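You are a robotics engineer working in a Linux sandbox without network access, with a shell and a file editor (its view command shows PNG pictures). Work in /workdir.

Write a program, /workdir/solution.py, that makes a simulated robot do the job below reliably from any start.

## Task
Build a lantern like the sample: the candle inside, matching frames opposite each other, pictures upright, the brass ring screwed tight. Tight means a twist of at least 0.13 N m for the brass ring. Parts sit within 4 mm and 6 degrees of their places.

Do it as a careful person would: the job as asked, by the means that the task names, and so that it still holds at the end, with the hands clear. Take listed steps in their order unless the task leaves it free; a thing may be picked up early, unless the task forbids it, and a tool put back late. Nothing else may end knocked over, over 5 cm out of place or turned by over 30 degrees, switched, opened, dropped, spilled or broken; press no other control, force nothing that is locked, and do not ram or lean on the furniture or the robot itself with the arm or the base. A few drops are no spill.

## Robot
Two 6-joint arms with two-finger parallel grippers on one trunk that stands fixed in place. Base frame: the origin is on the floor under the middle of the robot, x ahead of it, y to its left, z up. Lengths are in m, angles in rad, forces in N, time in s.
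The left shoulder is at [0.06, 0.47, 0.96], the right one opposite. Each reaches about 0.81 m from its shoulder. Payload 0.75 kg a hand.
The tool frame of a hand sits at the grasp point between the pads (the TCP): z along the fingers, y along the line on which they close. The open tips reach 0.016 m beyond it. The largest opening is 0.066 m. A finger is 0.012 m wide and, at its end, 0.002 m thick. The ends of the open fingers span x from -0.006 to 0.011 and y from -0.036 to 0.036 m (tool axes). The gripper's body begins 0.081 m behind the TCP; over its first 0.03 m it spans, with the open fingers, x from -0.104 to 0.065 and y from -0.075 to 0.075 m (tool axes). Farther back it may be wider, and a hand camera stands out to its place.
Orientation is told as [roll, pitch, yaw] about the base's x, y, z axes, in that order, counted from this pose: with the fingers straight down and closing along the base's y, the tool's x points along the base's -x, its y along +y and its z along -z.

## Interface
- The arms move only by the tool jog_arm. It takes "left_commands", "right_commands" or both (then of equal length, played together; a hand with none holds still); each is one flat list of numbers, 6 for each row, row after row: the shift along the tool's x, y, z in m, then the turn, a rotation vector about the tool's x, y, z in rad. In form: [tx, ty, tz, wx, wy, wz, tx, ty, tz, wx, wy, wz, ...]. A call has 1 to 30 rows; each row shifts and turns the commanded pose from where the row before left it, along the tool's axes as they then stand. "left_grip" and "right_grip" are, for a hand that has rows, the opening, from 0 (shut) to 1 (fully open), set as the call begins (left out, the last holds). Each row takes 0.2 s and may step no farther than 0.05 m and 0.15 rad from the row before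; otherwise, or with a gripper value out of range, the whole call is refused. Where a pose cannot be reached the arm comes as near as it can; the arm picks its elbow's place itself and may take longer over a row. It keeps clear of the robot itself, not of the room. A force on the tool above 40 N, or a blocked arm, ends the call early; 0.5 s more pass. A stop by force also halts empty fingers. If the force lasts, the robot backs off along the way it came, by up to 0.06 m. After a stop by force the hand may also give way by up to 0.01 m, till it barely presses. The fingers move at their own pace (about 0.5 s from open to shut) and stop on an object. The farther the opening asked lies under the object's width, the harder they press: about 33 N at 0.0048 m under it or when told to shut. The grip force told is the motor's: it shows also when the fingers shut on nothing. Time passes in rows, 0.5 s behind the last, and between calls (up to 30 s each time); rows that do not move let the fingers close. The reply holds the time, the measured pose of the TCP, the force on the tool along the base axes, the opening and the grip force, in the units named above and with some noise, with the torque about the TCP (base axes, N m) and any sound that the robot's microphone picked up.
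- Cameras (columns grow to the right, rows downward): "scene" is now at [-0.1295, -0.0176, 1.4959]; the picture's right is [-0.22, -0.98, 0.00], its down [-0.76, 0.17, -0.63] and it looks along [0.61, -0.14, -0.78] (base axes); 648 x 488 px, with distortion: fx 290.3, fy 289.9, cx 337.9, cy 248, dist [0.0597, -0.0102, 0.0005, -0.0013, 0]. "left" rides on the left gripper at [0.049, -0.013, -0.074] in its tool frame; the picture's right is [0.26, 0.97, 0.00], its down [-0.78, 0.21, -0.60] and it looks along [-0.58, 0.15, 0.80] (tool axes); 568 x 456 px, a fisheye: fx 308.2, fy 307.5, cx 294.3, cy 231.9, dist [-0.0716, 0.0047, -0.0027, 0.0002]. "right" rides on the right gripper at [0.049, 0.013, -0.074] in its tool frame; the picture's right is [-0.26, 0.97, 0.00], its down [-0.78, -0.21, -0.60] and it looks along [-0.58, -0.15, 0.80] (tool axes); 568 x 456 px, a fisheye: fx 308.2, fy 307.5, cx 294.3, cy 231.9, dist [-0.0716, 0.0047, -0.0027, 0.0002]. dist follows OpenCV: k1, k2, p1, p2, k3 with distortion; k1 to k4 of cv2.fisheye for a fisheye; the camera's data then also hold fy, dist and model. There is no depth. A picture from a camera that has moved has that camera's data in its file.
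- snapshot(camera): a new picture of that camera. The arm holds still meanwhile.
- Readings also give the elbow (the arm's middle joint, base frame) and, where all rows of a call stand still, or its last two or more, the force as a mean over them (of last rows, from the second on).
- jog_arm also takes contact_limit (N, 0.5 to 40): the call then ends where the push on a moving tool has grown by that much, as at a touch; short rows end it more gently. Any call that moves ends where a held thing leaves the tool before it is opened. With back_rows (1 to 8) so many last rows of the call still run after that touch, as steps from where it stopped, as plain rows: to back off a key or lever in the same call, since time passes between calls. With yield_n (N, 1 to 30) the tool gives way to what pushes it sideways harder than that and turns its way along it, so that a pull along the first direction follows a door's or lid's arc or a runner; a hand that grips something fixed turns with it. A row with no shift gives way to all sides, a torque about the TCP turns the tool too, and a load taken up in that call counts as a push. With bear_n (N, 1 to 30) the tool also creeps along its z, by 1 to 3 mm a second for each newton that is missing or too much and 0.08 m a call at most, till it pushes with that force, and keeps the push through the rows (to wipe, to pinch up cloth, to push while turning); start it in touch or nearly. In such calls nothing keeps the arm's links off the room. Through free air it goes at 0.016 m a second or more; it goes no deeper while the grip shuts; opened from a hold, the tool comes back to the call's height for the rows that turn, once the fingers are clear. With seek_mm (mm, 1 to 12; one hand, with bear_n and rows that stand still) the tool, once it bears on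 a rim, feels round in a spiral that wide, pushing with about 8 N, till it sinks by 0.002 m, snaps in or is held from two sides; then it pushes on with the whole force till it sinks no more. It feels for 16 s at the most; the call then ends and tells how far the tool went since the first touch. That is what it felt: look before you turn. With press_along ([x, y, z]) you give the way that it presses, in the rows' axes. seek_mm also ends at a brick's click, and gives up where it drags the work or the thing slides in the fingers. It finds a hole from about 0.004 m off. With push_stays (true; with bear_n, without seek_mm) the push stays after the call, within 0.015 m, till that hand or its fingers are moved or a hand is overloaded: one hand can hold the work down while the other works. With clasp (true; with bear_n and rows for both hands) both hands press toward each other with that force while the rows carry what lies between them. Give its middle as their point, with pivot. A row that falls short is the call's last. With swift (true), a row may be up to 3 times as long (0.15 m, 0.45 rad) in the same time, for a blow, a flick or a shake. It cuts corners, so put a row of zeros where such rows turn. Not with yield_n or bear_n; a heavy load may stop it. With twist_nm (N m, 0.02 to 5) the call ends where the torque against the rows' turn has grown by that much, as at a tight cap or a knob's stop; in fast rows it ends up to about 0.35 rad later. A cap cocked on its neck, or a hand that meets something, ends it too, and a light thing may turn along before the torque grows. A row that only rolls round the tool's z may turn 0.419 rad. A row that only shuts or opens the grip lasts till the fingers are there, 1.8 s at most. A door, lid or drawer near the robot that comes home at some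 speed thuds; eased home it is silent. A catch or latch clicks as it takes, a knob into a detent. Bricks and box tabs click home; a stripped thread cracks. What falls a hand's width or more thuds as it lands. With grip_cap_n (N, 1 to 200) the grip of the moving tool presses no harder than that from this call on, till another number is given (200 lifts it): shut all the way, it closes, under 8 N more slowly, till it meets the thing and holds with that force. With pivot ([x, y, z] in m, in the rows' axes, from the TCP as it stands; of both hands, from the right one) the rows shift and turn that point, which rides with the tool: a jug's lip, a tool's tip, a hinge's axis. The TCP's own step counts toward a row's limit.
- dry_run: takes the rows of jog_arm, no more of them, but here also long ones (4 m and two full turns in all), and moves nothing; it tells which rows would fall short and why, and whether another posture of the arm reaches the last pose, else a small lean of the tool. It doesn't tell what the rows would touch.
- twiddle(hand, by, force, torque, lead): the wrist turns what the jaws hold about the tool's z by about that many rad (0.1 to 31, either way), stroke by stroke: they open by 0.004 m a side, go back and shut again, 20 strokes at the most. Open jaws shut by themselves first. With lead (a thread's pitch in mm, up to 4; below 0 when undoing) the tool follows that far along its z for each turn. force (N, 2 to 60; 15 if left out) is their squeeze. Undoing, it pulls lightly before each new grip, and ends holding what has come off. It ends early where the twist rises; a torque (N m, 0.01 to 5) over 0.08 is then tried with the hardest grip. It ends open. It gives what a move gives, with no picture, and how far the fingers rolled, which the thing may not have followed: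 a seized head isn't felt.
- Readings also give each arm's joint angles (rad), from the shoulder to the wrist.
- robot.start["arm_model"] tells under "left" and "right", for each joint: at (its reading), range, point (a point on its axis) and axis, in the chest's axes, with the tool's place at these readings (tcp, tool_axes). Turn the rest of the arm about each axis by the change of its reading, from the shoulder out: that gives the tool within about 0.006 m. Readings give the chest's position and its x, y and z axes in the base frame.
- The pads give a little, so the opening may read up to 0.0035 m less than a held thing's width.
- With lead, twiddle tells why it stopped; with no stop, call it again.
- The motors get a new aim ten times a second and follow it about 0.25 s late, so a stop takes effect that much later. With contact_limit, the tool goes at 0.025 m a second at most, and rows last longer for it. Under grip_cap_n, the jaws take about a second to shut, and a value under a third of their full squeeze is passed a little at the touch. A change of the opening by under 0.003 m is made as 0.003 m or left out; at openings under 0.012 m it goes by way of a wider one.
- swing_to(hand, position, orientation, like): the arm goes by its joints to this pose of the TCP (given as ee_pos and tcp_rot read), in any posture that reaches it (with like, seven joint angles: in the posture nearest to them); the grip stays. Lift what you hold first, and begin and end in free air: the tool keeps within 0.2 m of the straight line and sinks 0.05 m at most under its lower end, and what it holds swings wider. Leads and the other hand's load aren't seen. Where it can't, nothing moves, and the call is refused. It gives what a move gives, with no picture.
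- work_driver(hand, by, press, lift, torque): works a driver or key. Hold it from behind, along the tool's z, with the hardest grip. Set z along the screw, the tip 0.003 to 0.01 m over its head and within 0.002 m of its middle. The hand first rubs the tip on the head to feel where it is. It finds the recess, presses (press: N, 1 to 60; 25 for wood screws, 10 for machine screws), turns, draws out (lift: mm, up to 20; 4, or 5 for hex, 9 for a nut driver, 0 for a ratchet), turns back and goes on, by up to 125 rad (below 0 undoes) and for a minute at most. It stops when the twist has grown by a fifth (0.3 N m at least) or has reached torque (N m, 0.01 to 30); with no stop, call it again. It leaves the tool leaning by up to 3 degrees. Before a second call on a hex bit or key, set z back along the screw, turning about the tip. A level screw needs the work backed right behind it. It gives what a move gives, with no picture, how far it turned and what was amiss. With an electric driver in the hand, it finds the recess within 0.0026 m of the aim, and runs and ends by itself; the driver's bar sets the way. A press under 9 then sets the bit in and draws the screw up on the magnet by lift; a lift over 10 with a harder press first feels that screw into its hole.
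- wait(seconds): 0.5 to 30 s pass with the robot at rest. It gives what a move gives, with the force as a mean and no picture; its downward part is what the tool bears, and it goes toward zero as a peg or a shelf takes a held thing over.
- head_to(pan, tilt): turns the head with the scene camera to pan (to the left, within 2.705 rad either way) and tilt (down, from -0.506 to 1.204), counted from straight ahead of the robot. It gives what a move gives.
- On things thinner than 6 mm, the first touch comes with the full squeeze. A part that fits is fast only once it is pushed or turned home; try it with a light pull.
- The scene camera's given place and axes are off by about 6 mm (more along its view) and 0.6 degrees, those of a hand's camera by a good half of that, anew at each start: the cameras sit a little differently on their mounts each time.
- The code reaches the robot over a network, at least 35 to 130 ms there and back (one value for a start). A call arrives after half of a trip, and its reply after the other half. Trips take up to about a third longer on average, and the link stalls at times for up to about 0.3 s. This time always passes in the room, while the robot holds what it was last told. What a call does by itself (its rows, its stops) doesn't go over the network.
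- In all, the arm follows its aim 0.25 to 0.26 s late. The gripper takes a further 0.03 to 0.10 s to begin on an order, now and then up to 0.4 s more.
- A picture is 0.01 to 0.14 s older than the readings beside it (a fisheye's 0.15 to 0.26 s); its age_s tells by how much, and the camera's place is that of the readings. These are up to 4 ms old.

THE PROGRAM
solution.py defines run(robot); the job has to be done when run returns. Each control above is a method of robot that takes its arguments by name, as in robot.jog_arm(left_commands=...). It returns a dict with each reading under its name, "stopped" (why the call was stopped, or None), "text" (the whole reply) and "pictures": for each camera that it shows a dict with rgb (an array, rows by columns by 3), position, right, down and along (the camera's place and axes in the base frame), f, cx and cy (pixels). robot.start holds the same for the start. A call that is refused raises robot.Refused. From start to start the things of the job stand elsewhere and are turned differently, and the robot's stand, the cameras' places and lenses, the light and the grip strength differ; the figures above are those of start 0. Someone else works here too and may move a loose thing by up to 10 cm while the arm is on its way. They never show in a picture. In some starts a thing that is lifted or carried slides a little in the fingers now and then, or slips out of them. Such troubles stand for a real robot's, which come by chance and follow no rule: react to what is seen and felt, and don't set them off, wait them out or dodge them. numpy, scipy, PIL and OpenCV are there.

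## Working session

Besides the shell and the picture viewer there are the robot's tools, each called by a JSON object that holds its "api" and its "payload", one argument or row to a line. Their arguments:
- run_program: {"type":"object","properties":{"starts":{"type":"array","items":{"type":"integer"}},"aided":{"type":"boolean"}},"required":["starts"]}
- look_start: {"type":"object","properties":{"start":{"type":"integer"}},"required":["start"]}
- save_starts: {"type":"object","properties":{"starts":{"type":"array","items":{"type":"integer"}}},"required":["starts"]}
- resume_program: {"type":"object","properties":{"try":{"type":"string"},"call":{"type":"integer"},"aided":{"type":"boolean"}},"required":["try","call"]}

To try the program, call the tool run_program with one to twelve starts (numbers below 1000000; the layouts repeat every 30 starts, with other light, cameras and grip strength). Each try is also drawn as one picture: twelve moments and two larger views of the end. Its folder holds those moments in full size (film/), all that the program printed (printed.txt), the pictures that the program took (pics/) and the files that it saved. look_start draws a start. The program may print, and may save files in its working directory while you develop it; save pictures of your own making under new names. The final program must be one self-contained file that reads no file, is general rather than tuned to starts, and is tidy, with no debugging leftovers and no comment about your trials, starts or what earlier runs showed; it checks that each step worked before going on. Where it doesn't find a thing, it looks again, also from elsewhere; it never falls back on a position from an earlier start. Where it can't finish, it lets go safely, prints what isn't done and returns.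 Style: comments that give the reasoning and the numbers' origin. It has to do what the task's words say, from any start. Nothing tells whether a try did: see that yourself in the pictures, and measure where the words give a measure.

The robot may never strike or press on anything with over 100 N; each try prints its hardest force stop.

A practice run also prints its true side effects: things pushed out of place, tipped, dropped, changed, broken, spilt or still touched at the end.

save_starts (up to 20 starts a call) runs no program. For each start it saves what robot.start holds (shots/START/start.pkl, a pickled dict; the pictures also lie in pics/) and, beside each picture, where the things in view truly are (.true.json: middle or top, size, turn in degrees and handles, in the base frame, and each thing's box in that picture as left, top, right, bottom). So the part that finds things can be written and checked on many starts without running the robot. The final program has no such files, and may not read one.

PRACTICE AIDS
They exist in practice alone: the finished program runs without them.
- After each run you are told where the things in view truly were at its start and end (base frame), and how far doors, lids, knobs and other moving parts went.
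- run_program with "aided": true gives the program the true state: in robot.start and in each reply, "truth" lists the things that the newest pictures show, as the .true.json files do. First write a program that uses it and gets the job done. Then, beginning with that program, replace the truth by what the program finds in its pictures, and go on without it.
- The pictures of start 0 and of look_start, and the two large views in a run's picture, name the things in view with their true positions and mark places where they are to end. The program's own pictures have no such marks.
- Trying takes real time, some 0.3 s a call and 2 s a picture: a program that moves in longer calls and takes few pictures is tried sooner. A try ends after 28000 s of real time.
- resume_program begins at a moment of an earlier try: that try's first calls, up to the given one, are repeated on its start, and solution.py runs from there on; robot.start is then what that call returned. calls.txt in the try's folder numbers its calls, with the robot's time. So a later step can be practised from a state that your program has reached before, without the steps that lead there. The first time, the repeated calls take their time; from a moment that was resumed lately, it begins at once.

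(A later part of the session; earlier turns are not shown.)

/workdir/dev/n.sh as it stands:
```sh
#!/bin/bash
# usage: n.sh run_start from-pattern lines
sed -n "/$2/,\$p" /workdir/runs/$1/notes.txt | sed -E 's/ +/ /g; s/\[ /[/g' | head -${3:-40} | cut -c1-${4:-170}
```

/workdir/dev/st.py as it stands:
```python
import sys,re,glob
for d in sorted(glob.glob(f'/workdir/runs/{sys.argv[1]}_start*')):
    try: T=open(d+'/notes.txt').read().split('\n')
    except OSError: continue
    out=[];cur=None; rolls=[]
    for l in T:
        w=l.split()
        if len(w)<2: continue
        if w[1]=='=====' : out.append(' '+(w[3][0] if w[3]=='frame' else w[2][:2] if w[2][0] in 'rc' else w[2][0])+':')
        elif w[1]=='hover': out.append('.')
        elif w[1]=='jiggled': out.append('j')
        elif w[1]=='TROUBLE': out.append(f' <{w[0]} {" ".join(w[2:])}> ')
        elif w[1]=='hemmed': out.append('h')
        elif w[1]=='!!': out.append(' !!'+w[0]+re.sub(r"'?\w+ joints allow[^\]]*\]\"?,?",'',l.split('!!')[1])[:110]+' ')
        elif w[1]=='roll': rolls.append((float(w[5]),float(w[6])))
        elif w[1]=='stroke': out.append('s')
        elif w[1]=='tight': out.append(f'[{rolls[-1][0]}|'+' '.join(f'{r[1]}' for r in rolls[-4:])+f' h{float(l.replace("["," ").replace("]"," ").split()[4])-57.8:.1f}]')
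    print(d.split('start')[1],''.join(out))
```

{"api": "run_program", "payload": {
  "starts": [115,116,137,141,119,120,121,122,123,124,125,126]
}}

```text
start 115: the program ran to its end; ended at 1110 s after 743 calls; force stops 0; side effects: none; picture: runs/025_start115/film.png
truly, at the start (base frame, m): lantern base middle [0.311, 0.023, 0.763], turned -167.0 degrees; square post middle [0.273, 0.175, 0.815], turned -88.0 degrees; tree frame middle [0.269, 0.268, 0.814], turned -88.0 degrees; square post middle [0.325, 0.177, 0.815], turned -88.0 degrees; tree frame middle [0.321, 0.27, 0.814], turned -88.0 degrees; square post middle [0.377, 0.179, 0.815], turned -88.0 degrees; star frame middle [0.373, 0.272, 0.814], turned -88.0 degrees; square post middle [0.429, 0.181, 0.815], turned -88.0 degrees; star frame middle [0.425, 0.274, 0.814], turned -88.0 degrees; cream candle middle [0.383, -0.145, 0.786], turned -90.0 degrees; lantern roof middle [0.344, -0.27, 0.789], turned -90.0 degrees; brass ring middle [0.303, -0.145, 0.78], turned -90.0 degrees; lantern parts tray middle [0.344, -0.23, 0.755], turned -90.0 degrees; masking tape scrap middle [0.476, -0.268, 0.751], turned 131.0 degrees; slotted board middle [0.349, 0.236, 0.759], turned -88.0 degrees; craft spatula middle [0.676, -0.094, 0.77], turned 26.0 degrees
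truly, at the end (base frame, m): lantern base middle [0.33, 0.038, 0.763], turned 171.0 degrees; tree frame middle [0.322, -0.012, 0.821], turned -9.0 degrees; square post middle [0.273, -0.003, 0.822], turned -99.0 degrees; tree frame middle [0.338, 0.087, 0.821], turned -10.0 degrees; square post middle [0.387, 0.079, 0.822], turned -99.0 degrees; star frame middle [0.379, 0.03, 0.821], turned -99.0 degrees; square post middle [0.289, 0.095, 0.822], turned 171.0 degrees; star frame middle [0.281, 0.046, 0.821], turned -99.0 degrees; lantern roof middle [0.33, 0.04, 0.905], turned -9.0 degrees; brass ring middle [0.33, 0.04, 0.954], turned 66.0 degrees; sample lantern middle [0.339, -0.513, 0.877], turned -104.0 degrees; slotted board middle [0.349, 0.236, 0.759], turned -88.0 degrees; lantern parts tray middle [0.337, -0.228, 0.755], turned -90.0 degrees; masking tape scrap middle [0.476, -0.268, 0.751], turned 131.0 degrees; masking tape scrap middle [0.493, 0.271, 0.752], turned -155.0 degrees; masking tape strip middle [0.582, 0.413, 0.762], its own corners [[0.518, 0.441, 0.75], [0.645, 0.432, 0.751], [0.645, 0.432, 0.774], [0.518, 0.441, 0.773]], 17% lying open
truly, parts that move: bottom left frame tab turns from 0 (shut) to 100 (open) degrees: 92 at the start, 92 to 92 on the way, 92 at the end; bottom right frame tab turns from 0 (shut) to 100 (open) degrees: -0 at the start, -0 to -0 on the way, -0 at the end; lower right frame tab turns from 0 (shut) to 100 (open) degrees: -0 at the start, -0 to -0 on the way, -0 at the end; lower left frame tab turns from 0 (shut) to 100 (open) degrees: 92 at the start, 92 to 92 on the way, 92 at the end
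The lantern is built.

start 116: the program ran to its end; ended at 384 s after 225 calls; force stops 0; side effects: none; picture: runs/025_start116/film.png
truly, at the start (base frame, m): lantern base middle [0.374, -0.011, 0.763], turned 32.0 degrees; square post middle [0.273, 0.173, 0.815], turned -86.0 degrees; tree frame middle [0.267, 0.266, 0.814], turned -86.0 degrees; square post middle [0.325, 0.177, 0.815], turned -86.0 degrees; tree frame middle [0.319, 0.269, 0.814], turned -86.0 degrees; square post middle [0.377, 0.18, 0.815], turned -86.0 degrees; star frame middle [0.371, 0.273, 0.814], turned -86.0 degrees; square post middle [0.429, 0.183, 0.815], turned -86.0 degrees; star frame middle [0.423, 0.276, 0.814], turned -86.0 degrees; cream candle middle [0.35, -0.17, 0.786], turned 109.0 degrees; lantern roof middle [0.333, -0.31, 0.789], turned -88.0 degrees; brass ring middle [0.289, -0.187, 0.78], turned -88.0 degrees; lantern parts tray middle [0.332, -0.27, 0.755], turned -88.0 degrees; slotted board middle [0.347, 0.236, 0.759], turned -86.0 degrees; masking tape scrap middle [0.476, -0.268, 0.751], turned 131.0 degrees; masking tape scrap middle [0.493, 0.271, 0.752], turned -155.0 degrees
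truly, at the end (base frame, m): lantern base middle [0.333, 0.039, 0.763], turned 80.0 degrees; square post middle [0.273, 0.173, 0.815], turned -86.0 degrees; tree frame middle [0.267, 0.266, 0.814], turned -86.0 degrees; square post middle [0.325, 0.177, 0.815], turned -86.0 degrees; tree frame middle [0.319, 0.269, 0.814], turned -86.0 degrees; square post middle [0.377, 0.18, 0.815], turned -86.0 degrees; star frame middle [0.371, 0.273, 0.814], turned -86.0 degrees; square post middle [0.429, 0.183, 0.815], turned -86.0 degrees; star frame middle [0.423, 0.276, 0.814], turned -86.0 degrees; cream candle middle [0.333, 0.039, 0.794], turned 117.0 degrees; lantern roof middle [0.333, -0.311, 0.789], turned -88.0 degrees; brass ring middle [0.304, -0.222, 0.778], turned -111.0 degrees; sample lantern middle [0.375, -0.527, 0.877], turned -68.0 degrees; lantern parts tray middle [0.332, -0.27, 0.755], turned -88.0 degrees; slotted board middle [0.347, 0.236, 0.759], turned -86.0 degrees; masking tape scrap middle [0.476, -0.268, 0.751], turned 131.0 degrees
truly, parts that move: bottom right frame tab turns from 0 (shut) to 100 (open) degrees: -0 at the start, -0 to -0 on the way, -0 at the end; lower right frame tab turns from 0 (shut) to 100 (open) degrees: -0 at the start, -0 to -0 on the way, -0 at the end; bottom left frame tab turns from 0 (shut) to 100 (open) degrees: 92 at the start, 92 to 92 on the way, 92 at the end
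Trying again: the right arm was stopped on its way.
Trying again: the ring is not where it was.
Trying again: the ring is not where it was.
Trying again: the ring is not where it was.
Trying again: the ring is not where it was.
Giving up: the ring is not where it was. Not in place: 1 ring, 1 roof, 4 post, 2 white frame, 2 green frame

start 137: the program ran to its end; ended at 1141 s after 797 calls; force stops 0; side effects: none; picture: runs/025_start137/film.png
truly, at the start (base frame, m): lantern base middle [0.343, -0.103, 0.763], turned 107.0 degrees; square post middle [0.272, 0.085, 0.815], turned -81.0 degrees; tree frame middle [0.257, 0.177, 0.814], turned -81.0 degrees; square post middle [0.323, 0.093, 0.815], turned -81.0 degrees; tree frame middle [0.309, 0.185, 0.814], turned -81.0 degrees; square post middle [0.375, 0.101, 0.815], turned -81.0 degrees; star frame middle [0.36, 0.193, 0.814], turned -81.0 degrees; square post middle [0.426, 0.109, 0.815], turned -81.0 degrees; star frame middle [0.412, 0.201, 0.814], turned -81.0 degrees; cream candle middle [0.383, -0.277, 0.786], turned -87.0 degrees; lantern roof middle [0.349, -0.404, 0.789], turned -87.0 degrees; brass ring middle [0.321, -0.26, 0.766], turned -163.0 degrees; slotted board middle [0.34, 0.154, 0.759], turned -81.0 degrees; lantern parts tray middle [0.347, -0.364, 0.755], turned -87.0 degrees; masking tape scrap middle [0.493, 0.171, 0.752], turned -155.0 degrees; masking tape scrap middle [0.476, -0.368, 0.751], turned 131.0 degrees
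truly, at the end (base frame, m): lantern base middle [0.326, -0.039, 0.763], turned 82.0 degrees; tree frame middle [0.318, -0.089, 0.821], turned -8.0 degrees; square post middle [0.269, -0.081, 0.822], turned -98.0 degrees; tree frame middle [0.334, 0.01, 0.821], turned -8.0 degrees; square post middle [0.383, 0.002, 0.822], turned -99.0 degrees; star frame middle [0.376, -0.047, 0.821], turned -98.0 degrees; square post middle [0.284, 0.017, 0.822], turned -98.0 degrees; star frame middle [0.277, -0.032, 0.821], turned -99.0 degrees; cream candle middle [0.326, -0.039, 0.794], turned -53.0 degrees; lantern roof middle [0.326, -0.037, 0.905], turned -8.0 degrees; brass ring middle [0.326, -0.037, 0.954], turned 57.0 degrees; lantern parts tray middle [0.343, -0.374, 0.755], turned -91.0 degrees; slotted board middle [0.34, 0.154, 0.759], turned -81.0 degrees; masking tape scrap middle [0.476, -0.368, 0.751], turned 131.0 degrees; sample lantern middle [0.393, -0.629, 0.877], turned -88.0 degrees; masking tape scrap middle [0.493, 0.171, 0.752], turned -155.0 degrees
truly, parts that move: lower left frame tab turns from 0 (shut) to 100 (open) degrees: 92 at the start, 92 to 92 on the way, 92 at the end; bottom right frame tab turns from 0 (shut) to 100 (open) degrees: -0 at the start, -0 to -0 on the way, -0 at the end; lower right frame tab turns from 0 (shut) to 100 (open) degrees: -0 at the start, -0 to -0 on the way, -0 at the end; bottom left frame tab turns from 0 (shut) to 100 (open) degrees: 92 at the start, 92 to 92 on the way, 92 at the end; upper left frame tab turns from 0 (shut) to 100 (open) degrees: -0 at the start, -0 to -0 on the way, -0 at the end
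Trying again: the ring is not where it was.
The lantern is built.

start 141: the program ran to its end; ended at 1110 s after 777 calls; force stops 1, the hardest at 40 N; side effects: none; picture: runs/025_start141/film.png
truly, at the start (base frame, m): lantern base middle [0.348, -0.087, 0.763], turned -15.0 degrees; square post middle [0.266, 0.058, 0.815], turned -83.0 degrees; tree frame middle [0.254, 0.151, 0.814], turned -83.0 degrees; square post middle [0.318, 0.065, 0.815], turned -83.0 degrees; tree frame middle [0.306, 0.157, 0.814], turned -83.0 degrees; square post middle [0.369, 0.072, 0.815], turned -83.0 degrees; star frame middle [0.357, 0.164, 0.814], turned -83.0 degrees; square post middle [0.421, 0.078, 0.815], turned -83.0 degrees; star frame middle [0.409, 0.17, 0.814], turned -83.0 degrees; cream candle middle [0.408, -0.284, 0.786], turned -5.0 degrees; lantern roof middle [0.335, -0.384, 0.789], turned -97.0 degrees; brass ring middle [0.311, -0.255, 0.78], turned -97.0 degrees; slotted board middle [0.336, 0.126, 0.759], turned -83.0 degrees; masking tape scrap middle [0.493, 0.171, 0.752], turned -155.0 degrees; lantern parts tray middle [0.34, -0.345, 0.755], turned -97.0 degrees; masking tape scrap middle [0.476, -0.368, 0.751], turned 131.0 degrees
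truly, at the end (base frame, m): lantern base middle [0.33, -0.072, 0.763], turned -10.0 degrees; tree frame middle [0.321, -0.122, 0.821], turned 170.0 degrees; square post middle [0.272, -0.113, 0.822], turned -100.0 degrees; tree frame middle [0.339, -0.023, 0.821], turned -10.0 degrees; square post middle [0.388, -0.032, 0.822], turned -100.0 degrees; star frame middle [0.379, -0.081, 0.821], turned -100.0 degrees; square post middle [0.29, -0.015, 0.822], turned -100.0 degrees; star frame middle [0.281, -0.064, 0.821], turned -100.0 degrees; cream candle middle [0.33, -0.073, 0.794], turned 13.0 degrees; lantern roof middle [0.33, -0.071, 0.905], turned -10.0 degrees; brass ring middle [0.33, -0.071, 0.954], turned 69.0 degrees; lantern parts tray middle [0.334, -0.344, 0.755], turned -98.0 degrees; masking tape scrap middle [0.476, -0.368, 0.751], turned 131.0 degrees; slotted board middle [0.336, 0.126, 0.759], turned -83.0 degrees; sample lantern middle [0.389, -0.629, 0.877], turned -88.0 degrees; masking tape scrap middle [0.493, 0.171, 0.752], turned -155.0 degrees
truly, parts that move: upper left frame tab turns from 0 (shut) to 100 (open) degrees: -0 at the start, -0 to -0 on the way, -0 at the end; bottom right frame tab turns from 0 (shut) to 100 (open) degrees: -0 at the start, -0 to -0 on the way, -0 at the end; bottom left frame tab turns from 0 (shut) to 100 (open) degrees: 92 at the start, 92 to 92 on the way, 92 at the end; lower left frame tab turns from 0 (shut) to 100 (open) degrees: 92 at the start, 92 to 92 on the way, 92 at the end; lower right frame tab turns from 0 (shut) to 100 (open) degrees: -0 at the start, -0 to -0 on the way, -0 at the end
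Trying again: the right arm was stopped on its way.
Trying again: the right arm was stopped on its way.
The lantern is built.

start 119: the program ran to its end; ended at 1172 s after 813 calls; force stops 0; side effects: none; picture: runs/025_start119/film.png
truly, at the start (base frame, m): lantern base middle [0.339, 0.011, 0.763], turned -39.0 degrees; square post middle [0.258, 0.234, 0.815], turned -100.0 degrees; tree frame middle [0.275, 0.326, 0.814], turned -100.0 degrees; square post middle [0.31, 0.225, 0.815], turned -100.0 degrees; tree frame middle [0.326, 0.317, 0.814], turned -100.0 degrees; square post middle [0.361, 0.216, 0.815], turned -100.0 degrees; star frame middle [0.378, 0.307, 0.814], turned -100.0 degrees; square post middle [0.412, 0.206, 0.815], turned -100.0 degrees; star frame middle [0.429, 0.298, 0.814], turned -100.0 degrees; cream candle middle [0.379, -0.156, 0.786], turned -85.0 degrees; lantern roof middle [0.35, -0.284, 0.789], turned -85.0 degrees; brass ring middle [0.293, -0.145, 0.764], turned -85.0 degrees; slotted board middle [0.346, 0.277, 0.759], turned -100.0 degrees; masking tape scrap middle [0.493, 0.271, 0.752], turned -155.0 degrees; lantern parts tray middle [0.347, -0.244, 0.755], turned -85.0 degrees; masking tape strip middle [0.582, 0.413, 0.762], its own corners [[0.518, 0.441, 0.75], [0.645, 0.432, 0.751], [0.645, 0.432, 0.774], [0.518, 0.441, 0.773]], 17% lying open
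truly, at the end (base frame, m): lantern base middle [0.329, 0.035, 0.763], turned -12.0 degrees; tree frame middle [0.319, -0.014, 0.821], turned -12.0 degrees; square post middle [0.27, -0.004, 0.822], turned 168.0 degrees; tree frame middle [0.34, 0.084, 0.821], turned -12.0 degrees; square post middle [0.388, 0.074, 0.822], turned -102.0 degrees; star frame middle [0.378, 0.025, 0.821], turned -102.0 degrees; square post middle [0.291, 0.094, 0.822], turned 168.0 degrees; star frame middle [0.28, 0.045, 0.821], turned -101.0 degrees; cream candle middle [0.33, 0.035, 0.794], turned -77.0 degrees; lantern roof middle [0.328, 0.035, 0.905], turned -12.0 degrees; brass ring middle [0.328, 0.035, 0.954], turned 54.0 degrees; sample lantern middle [0.334, -0.509, 0.877], turned -83.0 degrees; slotted board middle [0.346, 0.277, 0.759], turned -100.0 degrees; lantern parts tray middle [0.346, -0.242, 0.755], turned -86.0 degrees; masking tape scrap middle [0.476, -0.268, 0.751], turned 131.0 degrees; masking tape scrap middle [0.493, 0.271, 0.752], turned -155.0 degrees
truly, parts that move: bottom left frame tab turns from 0 (shut) to 100 (open) degrees: 92 at the start, 92 to 92 on the way, 92 at the end; bottom right frame tab turns from 0 (shut) to 100 (open) degrees: -0 at the start, -0 to -0 on the way, -0 at the end; lower right frame tab turns from 0 (shut) to 100 (open) degrees: -0 at the start, -0 to -0 on the way, -0 at the end; lower left frame tab turns from 0 (shut) to 100 (open) degrees: 92 at the start, 92 to 92 on the way, 92 at the end
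The lantern is built.

start 120: the program ran to its end; ended at 1145 s after 773 calls; force stops 0; side effects: none; picture: runs/025_start120/film.png
truly, at the start (base frame, m): lantern base middle [0.422, -0.083, 0.763], turned 156.0 degrees; square post middle [0.377, 0.089, 0.815], turned -82.0 degrees; tree frame middle [0.365, 0.181, 0.814], turned -82.0 degrees; square post middle [0.429, 0.096, 0.815], turned -82.0 degrees; tree frame middle [0.416, 0.188, 0.814], turned -82.0 degrees; square post middle [0.48, 0.103, 0.815], turned -82.0 degrees; star frame middle [0.468, 0.195, 0.814], turned -82.0 degrees; square post middle [0.532, 0.11, 0.815], turned -82.0 degrees; star frame middle [0.52, 0.202, 0.814], turned -82.0 degrees; cream candle middle [0.471, -0.267, 0.786], turned -91.0 degrees; lantern roof middle [0.43, -0.392, 0.789], turned -91.0 degrees; brass ring middle [0.391, -0.266, 0.78], turned -91.0 degrees; slotted board middle [0.447, 0.157, 0.759], turned -82.0 degrees; masking tape scrap middle [0.593, 0.171, 0.752], turned -155.0 degrees; lantern parts tray middle [0.43, -0.352, 0.755], turned -91.0 degrees; masking tape strip middle [0.682, 0.313, 0.762], its own corners [[0.618, 0.342, 0.75], [0.745, 0.332, 0.751], [0.745, 0.332, 0.774], [0.618, 0.342, 0.773]], 17% lying open
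truly, at the end (base frame, m): lantern base middle [0.367, -0.035, 0.763], turned 170.0 degrees; tree frame middle [0.358, -0.085, 0.821], turned -10.0 degrees; square post middle [0.309, -0.075, 0.822], turned -100.0 degrees; tree frame middle [0.376, 0.014, 0.821], turned -10.0 degrees; square post middle [0.425, 0.005, 0.822], turned -10.0 degrees; star frame middle [0.416, -0.044, 0.821], turned -100.0 degrees; square post middle [0.327, 0.023, 0.822], turned 170.0 degrees; star frame middle [0.318, -0.027, 0.821], turned -101.0 degrees; cream candle middle [0.367, -0.036, 0.794], turned -83.0 degrees; lantern roof middle [0.367, -0.034, 0.905], turned -10.0 degrees; brass ring middle [0.367, -0.034, 0.954], turned 64.0 degrees; lantern parts tray middle [0.445, -0.371, 0.755], turned -102.0 degrees; sample lantern middle [0.439, -0.594, 0.877], turned -90.0 degrees; slotted board middle [0.447, 0.157, 0.759], turned -82.0 degrees; masking tape scrap middle [0.576, -0.368, 0.751], turned 131.0 degrees
truly, parts that move: bottom right frame tab turns from 0 (shut) to 100 (open) degrees: -0 at the start, -0 to -0 on the way, -0 at the end; bottom left frame tab turns from 0 (shut) to 100 (open) degrees: 92 at the start, 92 to 92 on the way, 92 at the end; lower right frame tab turns from 0 (shut) to 100 (open) degrees: -0 at the start, -0 to -0 on the way, -0 at the end; lower left frame tab turns from 0 (shut) to 100 (open) degrees: 92 at the start, 92 to 92 on the way, 92 at the end
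Trying again: the roof is not where it was.
The lantern is built.

start 121: the program ran to its end; ended at 1195 s after 818 calls; force stops 0; side effects: none; picture: runs/025_start121/film.png
truly, at the start (base frame, m): lantern base middle [0.349, -0.062, 0.763], turned -103.0 degrees; square post middle [0.265, 0.118, 0.815], turned -84.0 degrees; tree frame middle [0.256, 0.21, 0.814], turned -84.0 degrees; square post middle [0.317, 0.123, 0.815], turned -84.0 degrees; tree frame middle [0.307, 0.216, 0.814], turned -84.0 degrees; square post middle [0.369, 0.129, 0.815], turned -84.0 degrees; star frame middle [0.359, 0.221, 0.814], turned -84.0 degrees; square post middle [0.421, 0.134, 0.815], turned -84.0 degrees; star frame middle [0.411, 0.227, 0.814], turned -84.0 degrees; cream candle middle [0.386, -0.216, 0.786], turned -180.0 degrees; lantern roof middle [0.335, -0.335, 0.789], turned -88.0 degrees; brass ring middle [0.299, -0.21, 0.764], turned -41.0 degrees; lantern parts tray middle [0.334, -0.295, 0.755], turned -88.0 degrees; slotted board middle [0.337, 0.184, 0.759], turned -84.0 degrees; masking tape scrap middle [0.476, -0.318, 0.751], turned 131.0 degrees; masking tape scrap middle [0.493, 0.221, 0.752], turned -155.0 degrees
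truly, at the end (base frame, m): lantern base middle [0.329, -0.006, 0.763], turned -101.0 degrees; square post middle [0.368, -0.065, 0.822], turned -101.0 degrees; tree frame middle [0.319, -0.056, 0.821], turned -11.0 degrees; square post middle [0.271, -0.046, 0.822], turned -100.0 degrees; tree frame middle [0.338, 0.043, 0.821], turned -11.0 degrees; square post middle [0.387, 0.034, 0.822], turned -11.0 degrees; star frame middle [0.378, -0.015, 0.821], turned -101.0 degrees; square post middle [0.289, 0.052, 0.822], turned -101.0 degrees; star frame middle [0.28, 0.002, 0.821], turned -101.0 degrees; cream candle middle [0.329, -0.007, 0.794], turned -171.0 degrees; lantern roof middle [0.328, -0.006, 0.905], turned -11.0 degrees; brass ring middle [0.328, -0.006, 0.954], turned 56.0 degrees; lantern parts tray middle [0.328, -0.302, 0.755], turned -90.0 degrees; sample lantern middle [0.389, -0.569, 0.877], turned -82.0 degrees; slotted board middle [0.337, 0.183, 0.759], turned -84.0 degrees; masking tape scrap middle [0.476, -0.318, 0.751], turned 131.0 degrees
truly, parts that move: lower left frame tab turns from 0 (shut) to 100 (open) degrees: 92 at the start, 92 to 92 on the way, 92 at the end; bottom right frame tab turns from 0 (shut) to 100 (open) degrees: -0 at the start, -0 to -0 on the way, -0 at the end; lower right frame tab turns from 0 (shut) to 100 (open) degrees: -0 at the start, -0 to -0 on the way, -0 at the end; bottom left frame tab turns from 0 (shut) to 100 (open) degrees: 92 at the start, 92 to 92 on the way, 92 at the end
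The lantern is built.

start 122: the program ran to its end; ended at 1229 s after 827 calls; force stops 0; side effects: none; picture: runs/025_start122/film.png
truly, at the start (base frame, m): lantern base middle [0.346, -0.104, 0.763], turned 64.0 degrees; square post middle [0.28, 0.079, 0.815], turned -91.0 degrees; tree frame middle [0.282, 0.172, 0.814], turned -91.0 degrees; square post middle [0.332, 0.078, 0.815], turned -91.0 degrees; tree frame middle [0.334, 0.171, 0.814], turned -91.0 degrees; square post middle [0.384, 0.077, 0.815], turned -91.0 degrees; star frame middle [0.386, 0.17, 0.814], turned -91.0 degrees; square post middle [0.436, 0.077, 0.815], turned -91.0 degrees; star frame middle [0.438, 0.17, 0.814], turned -91.0 degrees; cream candle middle [0.357, -0.262, 0.786], turned -102.0 degrees; lantern roof middle [0.351, -0.391, 0.789], turned -88.0 degrees; brass ring middle [0.461, -0.294, 0.759], turned 176.0 degrees; lantern parts tray middle [0.349, -0.351, 0.755], turned -88.0 degrees; masking tape scrap middle [0.476, -0.368, 0.751], turned 131.0 degrees; slotted board middle [0.359, 0.136, 0.759], turned -91.0 degrees; craft spatula middle [0.676, -0.194, 0.77], turned 26.0 degrees
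truly, at the end (base frame, m): lantern base middle [0.334, -0.051, 0.763], turned 79.0 degrees; tree frame middle [0.325, -0.099, 0.821], turned -11.0 degrees; square post middle [0.276, -0.09, 0.822], turned -101.0 degrees; tree frame middle [0.344, -0.001, 0.821], turned -11.0 degrees; square post middle [0.392, -0.012, 0.822], turned -101.0 degrees; star frame middle [0.383, -0.06, 0.821], turned -101.0 degrees; square post middle [0.295, 0.008, 0.822], turned -101.0 degrees; star frame middle [0.286, -0.041, 0.821], turned -101.0 degrees; cream candle middle [0.334, -0.051, 0.794], turned -85.0 degrees; lantern roof middle [0.333, -0.048, 0.905], turned -11.0 degrees; brass ring middle [0.333, -0.048, 0.954], turned -124.0 degrees; lantern parts tray middle [0.341, -0.347, 0.755], turned -89.0 degrees; masking tape scrap middle [0.476, -0.368, 0.751], turned 131.0 degrees; sample lantern middle [0.355, -0.618, 0.877], turned -80.0 degrees; slotted board middle [0.359, 0.136, 0.759], turned -91.0 degrees; masking tape scrap middle [0.493, 0.171, 0.752], turned -155.0 degrees
truly, parts that move: lower left frame tab turns from 0 (shut) to 100 (open) degrees: 92 at the start, 92 to 92 on the way, 92 at the end; bottom right frame tab turns from 0 (shut) to 100 (open) degrees: -0 at the start, -0 to -0 on the way, -0 at the end; lower right frame tab turns from 0 (shut) to 100 (open) degrees: -0 at the start, -0 to -0 on the way, -0 at the end; bottom left frame tab turns from 0 (shut) to 100 (open) degrees: 92 at the start, 92 to 92 on the way, 92 at the end; upper left frame tab turns from 0 (shut) to 100 (open) degrees: -0 at the start, -0 to -0 on the way, -0 at the end
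The lantern is built.

start 123: the program ran to its end; ended at 1212 s after 792 calls; force stops 0; side effects: none; picture: runs/025_start123/film.png
truly, at the start (base frame, m): lantern base middle [0.311, -0.165, 0.763], turned 167.0 degrees; square post middle [0.259, 0.002, 0.815], turned -92.0 degrees; tree frame middle [0.263, 0.094, 0.814], turned -92.0 degrees; square post middle [0.311, 0.0, 0.815], turned -92.0 degrees; tree frame middle [0.315, 0.092, 0.814], turned -92.0 degrees; square post middle [0.363, -0.003, 0.815], turned -92.0 degrees; star frame middle [0.367, 0.09, 0.814], turned -92.0 degrees; square post middle [0.415, -0.005, 0.815], turned -92.0 degrees; star frame middle [0.419, 0.088, 0.814], turned -92.0 degrees; cream candle middle [0.4, -0.312, 0.786], turned -175.0 degrees; lantern roof middle [0.338, -0.441, 0.789], turned -89.0 degrees; brass ring middle [0.286, -0.32, 0.764], turned 47.0 degrees; slotted board middle [0.339, 0.056, 0.759], turned -92.0 degrees; lantern parts tray middle [0.337, -0.401, 0.755], turned -89.0 degrees; masking tape scrap middle [0.493, 0.121, 0.752], turned -155.0 degrees; masking tape scrap middle [0.476, -0.418, 0.751], turned 131.0 degrees
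truly, at the end (base frame, m): lantern base middle [0.33, -0.13, 0.763], turned 170.0 degrees; tree frame middle [0.322, -0.179, 0.821], turned 170.0 degrees; square post middle [0.273, -0.17, 0.822], turned -100.0 degrees; tree frame middle [0.339, -0.081, 0.821], turned 170.0 degrees; square post middle [0.388, -0.09, 0.822], turned -100.0 degrees; star frame middle [0.38, -0.139, 0.821], turned -100.0 degrees; square post middle [0.29, -0.073, 0.822], turned -100.0 degrees; star frame middle [0.281, -0.121, 0.821], turned -100.0 degrees; cream candle middle [0.331, -0.13, 0.794], turned -145.0 degrees; lantern roof middle [0.33, -0.128, 0.905], turned -10.0 degrees; brass ring middle [0.33, -0.128, 0.954], turned 56.0 degrees; lantern parts tray middle [0.333, -0.403, 0.755], turned -90.0 degrees; masking tape scrap middle [0.476, -0.418, 0.751], turned 131.0 degrees; sample lantern middle [0.322, -0.629, 0.877], turned -92.0 degrees; masking tape roll middle [0.59, 0.305, 0.762], turned -70.0 degrees; masking tape strip middle [0.582, 0.263, 0.762], its own corners [[0.518, 0.291, 0.75], [0.645, 0.282, 0.751], [0.645, 0.282, 0.774], [0.518, 0.291, 0.773]], 17% lying open
truly, parts that move: lower right frame tab turns from 0 (shut) to 100 (open) degrees: -0 at the start, -0 to -0 on the way, -0 at the end; bottom left frame tab turns from 0 (shut) to 100 (open) degrees: 92 at the start, 92 to 92 on the way, 92 at the end; lower left frame tab turns from 0 (shut) to 100 (open) degrees: 92 at the start, 92 to 92 on the way, 92 at the end; bottom right frame tab turns from 0 (shut) to 100 (open) degrees: -0 at the start, -0 to -0 on the way, -0 at the end
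The lantern is built.

start 124: the program ran to its end; ended at 1229 s after 853 calls; force stops 0; side effects: none; picture: runs/025_start124/film.png
truly, at the start (base frame, m): lantern base middle [0.484, -0.103, 0.763], turned -21.0 degrees; square post middle [0.37, 0.058, 0.815], turned -96.0 degrees; tree frame middle [0.38, 0.15, 0.814], turned -96.0 degrees; square post middle [0.422, 0.052, 0.815], turned -96.0 degrees; tree frame middle [0.432, 0.145, 0.814], turned -96.0 degrees; square post middle [0.473, 0.046, 0.815], turned -96.0 degrees; star frame middle [0.484, 0.139, 0.814], turned -96.0 degrees; square post middle [0.525, 0.041, 0.815], turned -96.0 degrees; star frame middle [0.535, 0.133, 0.814], turned -96.0 degrees; cream candle middle [0.473, -0.27, 0.786], turned -89.0 degrees; lantern roof middle [0.435, -0.396, 0.789], turned -89.0 degrees; brass ring middle [0.361, -0.248, 0.766], turned 144.0 degrees; lantern parts tray middle [0.434, -0.356, 0.755], turned -89.0 degrees; slotted board middle [0.454, 0.107, 0.759], turned -96.0 degrees; masking tape scrap middle [0.576, -0.368, 0.751], turned 131.0 degrees; cotton rag middle [0.675, 0.575, 0.753], its own corners [[0.608, 0.635, 0.751], [0.607, 0.628, 0.753], [0.61, 0.629, 0.754], [0.614, 0.633, 0.756]], 27% lying open
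truly, at the end (base frame, m): lantern base middle [0.384, -0.06, 0.763], turned -10.0 degrees; tree frame middle [0.375, -0.109, 0.821], turned 170.0 degrees; square post middle [0.326, -0.1, 0.822], turned -100.0 degrees; tree frame middle [0.393, -0.011, 0.821], turned -10.0 degrees; square post middle [0.442, -0.02, 0.822], turned -100.0 degrees; star frame middle [0.433, -0.07, 0.821], turned -101.0 degrees; square post middle [0.344, -0.003, 0.822], turned 170.0 degrees; star frame middle [0.335, -0.052, 0.821], turned -101.0 degrees; lantern roof middle [0.383, -0.059, 0.905], turned -10.0 degrees; brass ring middle [0.383, -0.059, 0.954], turned 62.0 degrees; lantern parts tray middle [0.45, -0.363, 0.755], turned -94.0 degrees; sample lantern middle [0.417, -0.586, 0.877], turned -89.0 degrees; slotted board middle [0.454, 0.107, 0.759], turned -96.0 degrees; masking tape scrap middle [0.576, -0.368, 0.751], turned 131.0 degrees
truly, parts that move: lower right frame tab turns from 0 (shut) to 100 (open) degrees: -0 at the start, -0 to -0 on the way, -0 at the end; bottom right frame tab turns from 0 (shut) to 100 (open) degrees: -0 at the start, -0 to -0 on the way, -0 at the end; bottom left frame tab turns from 0 (shut) to 100 (open) degrees: 92 at the start, 92 to 92 on the way, 92 at the end; lower left frame tab turns from 0 (shut) to 100 (open) degrees: 92 at the start, 92 to 92 on the way, 92 at the end; upper left frame tab turns from 0 (shut) to 100 (open) degrees: -0 at the start, -0 to -0 on the way, -0 at the end
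Trying again: the jaws have missed the ring.
Trying again: the jaws have missed the ring.
Trying again: the jaws have missed the ring.
The lantern is built.

start 125: the program ran to its end; ended at 1251 s after 823 calls; force stops 0; side effects: none; picture: runs/025_start125/film.png
truly, at the start (base frame, m): lantern base middle [0.353, 0.012, 0.763], turned 176.0 degrees; square post middle [0.268, 0.183, 0.815], turned -92.0 degrees; tree frame middle [0.271, 0.276, 0.814], turned -92.0 degrees; square post middle [0.32, 0.181, 0.815], turned -92.0 degrees; tree frame middle [0.323, 0.274, 0.814], turned -92.0 degrees; square post middle [0.372, 0.18, 0.815], turned -92.0 degrees; star frame middle [0.375, 0.273, 0.814], turned -92.0 degrees; square post middle [0.424, 0.178, 0.815], turned -92.0 degrees; star frame middle [0.427, 0.271, 0.814], turned -92.0 degrees; cream candle middle [0.359, -0.142, 0.786], turned -88.0 degrees; lantern roof middle [0.324, -0.269, 0.789], turned -88.0 degrees; brass ring middle [0.263, -0.134, 0.764], turned 58.0 degrees; slotted board middle [0.348, 0.239, 0.759], turned -92.0 degrees; masking tape scrap middle [0.493, 0.271, 0.752], turned -155.0 degrees; lantern parts tray middle [0.322, -0.229, 0.755], turned -88.0 degrees; masking tape scrap middle [0.476, -0.268, 0.751], turned 131.0 degrees
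truly, at the end (base frame, m): lantern base middle [0.332, 0.04, 0.763], turned 170.0 degrees; tree frame middle [0.324, -0.009, 0.821], turned -10.0 degrees; square post middle [0.275, 0.0, 0.822], turned -100.0 degrees; tree frame middle [0.341, 0.089, 0.821], turned -10.0 degrees; square post middle [0.39, 0.08, 0.822], turned -100.0 degrees; star frame middle [0.381, 0.031, 0.821], turned -100.0 degrees; square post middle [0.292, 0.098, 0.822], turned 170.0 degrees; star frame middle [0.283, 0.049, 0.821], turned -100.0 degrees; cream candle middle [0.332, 0.04, 0.794], turned -72.0 degrees; lantern roof middle [0.331, 0.042, 0.905], turned -10.0 degrees; brass ring middle [0.331, 0.042, 0.954], turned 58.0 degrees; sample lantern middle [0.305, -0.486, 0.877], turned -78.0 degrees; slotted board middle [0.348, 0.239, 0.759], turned -92.0 degrees; lantern parts tray middle [0.321, -0.231, 0.755], turned -90.0 degrees; masking tape scrap middle [0.476, -0.268, 0.751], turned 131.0 degrees; masking tape scrap middle [0.493, 0.271, 0.752], turned -155.0 degrees
truly, parts that move: bottom left frame tab turns from 0 (shut) to 100 (open) degrees: 92 at the start, 92 to 92 on the way, 92 at the end; bottom right frame tab turns from 0 (shut) to 100 (open) degrees: -0 at the start, -0 to -0 on the way, -0 at the end; lower right frame tab turns from 0 (shut) to 100 (open) degrees: -0 at the start, -0 to -0 on the way, -0 at the end; lower left frame tab turns from 0 (shut) to 100 (open) degrees: 92 at the start, 92 to 92 on the way, 92 at the end
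Trying again: the jaws have missed the ring.
Trying again: the jaws have missed the ring.
The lantern is built.

start 126: the program ran to its end; ended at 1152 s after 776 calls; force stops 0; side effects: none; picture: runs/025_start126/film.png
truly, at the start (base frame, m): lantern base middle [0.487, 0.023, 0.763], turned -29.0 degrees; square post middle [0.435, 0.182, 0.815], turned -87.0 degrees; tree frame middle [0.43, 0.275, 0.814], turned -87.0 degrees; square post middle [0.487, 0.185, 0.815], turned -87.0 degrees; tree frame middle [0.482, 0.278, 0.814], turned -87.0 degrees; square post middle [0.539, 0.188, 0.815], turned -87.0 degrees; star frame middle [0.534, 0.281, 0.814], turned -87.0 degrees; square post middle [0.591, 0.191, 0.815], turned -87.0 degrees; star frame middle [0.586, 0.284, 0.814], turned -87.0 degrees; cream candle middle [0.526, -0.199, 0.786], turned -89.0 degrees; lantern roof middle [0.489, -0.325, 0.789], turned -89.0 degrees; brass ring middle [0.446, -0.201, 0.78], turned -89.0 degrees; lantern parts tray middle [0.488, -0.285, 0.755], turned -89.0 degrees
truly, at the end (base frame, m): lantern base middle [0.44, 0.043, 0.763], turned -10.0 degrees; tree frame middle [0.431, -0.006, 0.821], turned -9.0 degrees; square post middle [0.382, 0.002, 0.822], turned -100.0 degrees; tree frame middle [0.448, 0.093, 0.821], turned -9.0 degrees; square post middle [0.497, 0.084, 0.822], turned -100.0 degrees; star frame middle [0.489, 0.035, 0.821], turned -100.0 degrees; square post middle [0.399, 0.101, 0.822], turned -100.0 degrees; star frame middle [0.39, 0.052, 0.821], turned -99.0 degrees; cream candle middle [0.44, 0.043, 0.794], turned -55.0 degrees; lantern roof middle [0.44, 0.044, 0.905], turned -10.0 degrees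; brass ring middle [0.44, 0.044, 0.954], turned 68.0 degrees; sample lantern middle [0.487, -0.534, 0.877], turned -75.0 degrees; lantern parts tray middle [0.481, -0.292, 0.755], turned -91.0 degrees; slotted board middle [0.51, 0.244, 0.759], turned -87.0 degrees
truly, parts that move: bottom left frame tab turns from 0 (shut) to 100 (open) degrees: 92 at the start, 92 to 92 on the way, 92 at the end; lower right frame tab turns from 0 (shut) to 100 (open) degrees: -0 at the start, -0 to -0 on the way, -0 at the end; upper left frame tab turns from 0 (shut) to 100 (open) degrees: -0 at the start, -0 to -0 on the way, -0 at the end; bottom right frame tab turns from 0 (shut) to 100 (open) degrees: -0 at the start, -0 to -0 on the way, -0 at the end
Trying again: the right arm was stopped on its way.
Trying again: the green frame does not sit in its place.
The lantern is built.
```

```bash
cd /workdir && cp -r src bak/src_025; python3 dev/st.py 025 | sed -E "s/'stopped in row/row/; s/; the commanded.*measured one//" | cut -c1-520; dev/n.sh 025_start116 'final candle' 60 130
```

```text
115  ca:.j.ssssssss[0.05|0.11 0.1 0.24 0.36 h-0.8] p:.j p:. p:. p:. f:. f:. f:. f:. ro:.
116  ca:.jj. !![154] jog_arm [" row 8 (right hand): the held thing left the tool; the commanded pose is now the measur  <[154] the right arm was stopped on its way>  ri: <[172] the ring is not where it was>  ri: <[189] the ring is not where it was>  ri: <[206] the ring is not where it was>  ri: <[223] the ring is not where it was> 
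119  ca:.j.j ri: ri:.ssssssss[0.0|0.17 0.12 0.2 0.71 h-1.5] p:. p:. p:. p:. f:. f:.j. f:. f:. ro:.
120  ca:..ssssssss <[386] the roof is not where it was> s[0.05|0.3 0.5 0.33 0.53 h0.2] p:. p:. p:. p:. f:.j f:. f:. f:. ro:.
121  ca:. ri: ri:.ssssssss[0.02|0.07 0.19 0.25 0.54 h0.3] p:.j.j p:.j p:. p:. f:. f:.j. f:. f:. ro:.
122  ca:. ri:.ssssssss[-0.02|0.14 0.13 0.28 0.34 h0.3] p:. p:. p:.j p:. f:.j.j. f:.j.j.jj. f:. f:. ro:.
123  ca:. ri: ri:.ssssssss[-0.04|0.02 0.13 0.26 0.45 h0.2] p:. p:. p:. p:. f:. f:. f:. f:. ro:.
124  ca:. ri: ri:.sssss <[367] the jaws have missed the ring> s <[411] the jaws have missed the ring>  <[424] the jaws have missed the ring> ss[0.06|0.1 0.15 0.22 0.59 h-1.1] p:. p:. p:.jj. p:. f:. f:. f:.j f:. ro:.
125  ca:. ri:.sssssss <[395] the jaws have missed the ring>  <[410] the jaws have missed the ring> s[-0.01|0.06 0.15 0.27 0.51 h-1.0] p:. p:.j. p:. p:. f:. f:.j f:. f:.j ro:.jj.
126  ca:.j. !![150] jog_arm [" row 3 (right hand): the held thing left the tool; the commanded pose is now the measur  <[150] the right arm was stopped on its way> .ssssssss[-0.01|0.06 0.15 0.25 0.37 h-0.8] p:.j p:. p:. p:. f:. f:. f:. f:. <[724] the green frame does not sit in its place>  ro:.
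137  ca:. ri:.ssssssss <[412] the ring is not where it was> s[0.03|0.14 0.2 0.5 0.55 h0.1] p:. p:.j p:. p:. f:. f:. f:. f:. ro:.
141  ca:. !![137] jog_arm [" row 3 (right hand): the held thing left the tool; the commanded pose is now the measur  <[137] the right arm was stopped on its way>  !![147] jog_arm [" 'stops so far: 1, the hardest at 40 N', 'stopped in row 3 (right hand): the force on the tool pass  <[147] the right arm was stopped on its way> .ssssssss[-0.03|0.1 0.14 0.24 0.35 h0.1] p:. p:. p:. p:. f:.j f:. f:.jj. f:. ro:.
[133] final candle 0.66 [0.01 0.23 -0.07 3.95 5.14 2.13]
[138] match ring 0.64 [-3.82 -0.39 0.62 102.55 -167.65 1647.49]
[144] match ring 0.77 [-1.09 -0.32 -2.43 49.43 169.43 -48. ]
[144] ring [285.19 -186.71 777.76] 0.3206416987361971
[148] match ring 0.6 [0.43 0.44 -0.01 12.65 -5.47 -0.69]
[151] take miss [0.38 0.12 1.85 0.35 5.2 1.63]
[153] width 0.0049 33.0
[154] !! jog_arm ["right joints allow a turn about the tool's z of: [3.665, -2.269]", 'stopped in row 8 (right hand): the held thi
[154] TROUBLE the right arm was stopped on its way
[161] match ring 0.59 [-14.33 -1.6 -54.57 -379.79 -1835.63 1120.35]
[167] match ring 0.5 [1.18 -2.91 4.45 -15.03 -41.97 49.06]
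[167] ring [304.4 -222.23 761.06] 101.90302710413845
[168] ===== ring tilt 0 102
[172] match ring 0.28 [0.29 1.92 -6.19 -3.89 8.08 -210.58]
[172] TROUBLE the ring is not where it was
[178] match ring 0.65 [-8.07 8.73 -2.12 -11.71 543.79 -1549.63]
[184] match ring 0.5 [8.91 10.3 8.81 610.37 58.85 -1152.03]
[184] ring [305.28 -221.09 764.21] 103.75320572867406
[185] ===== ring tilt 41 16
[189] match ring 0.31 [-0.17 2.41 0.52 19.39 24.15 -6.63]
[189] TROUBLE the ring is not where it was
[195] match ring 0.66 [8.07 -14.27 -0.23 -573.78 -56.99 1153.07]
[201] match ring 0.5 [7.32 7.65 7.46 46. -474.45 1734.04]
[201] ring [305.14 -221.81 763.13] 98.4667777509701
[202] ===== ring tilt 0 98
[206] match ring 0.25 [1.01 0.95 -4.91 22.86 1.49 -206.51]
[206] TROUBLE the ring is not where it was
[212] match ring 0.62 [-4.67 6.96 -3.85 -7.46 398.94 -1793.68]
[218] match ring 0.48 [6.37 7.87 7.25 491.3 26.38 -1115.21]
[218] ring [305.33 -221.01 764.37] 103.74999963010272
[219] ===== ring tilt 41 16
[223] match ring 0.29 [-0.24 3.28 0.64 25.57 37.84 -5.6 ]
[223] TROUBLE the ring is not where it was
```

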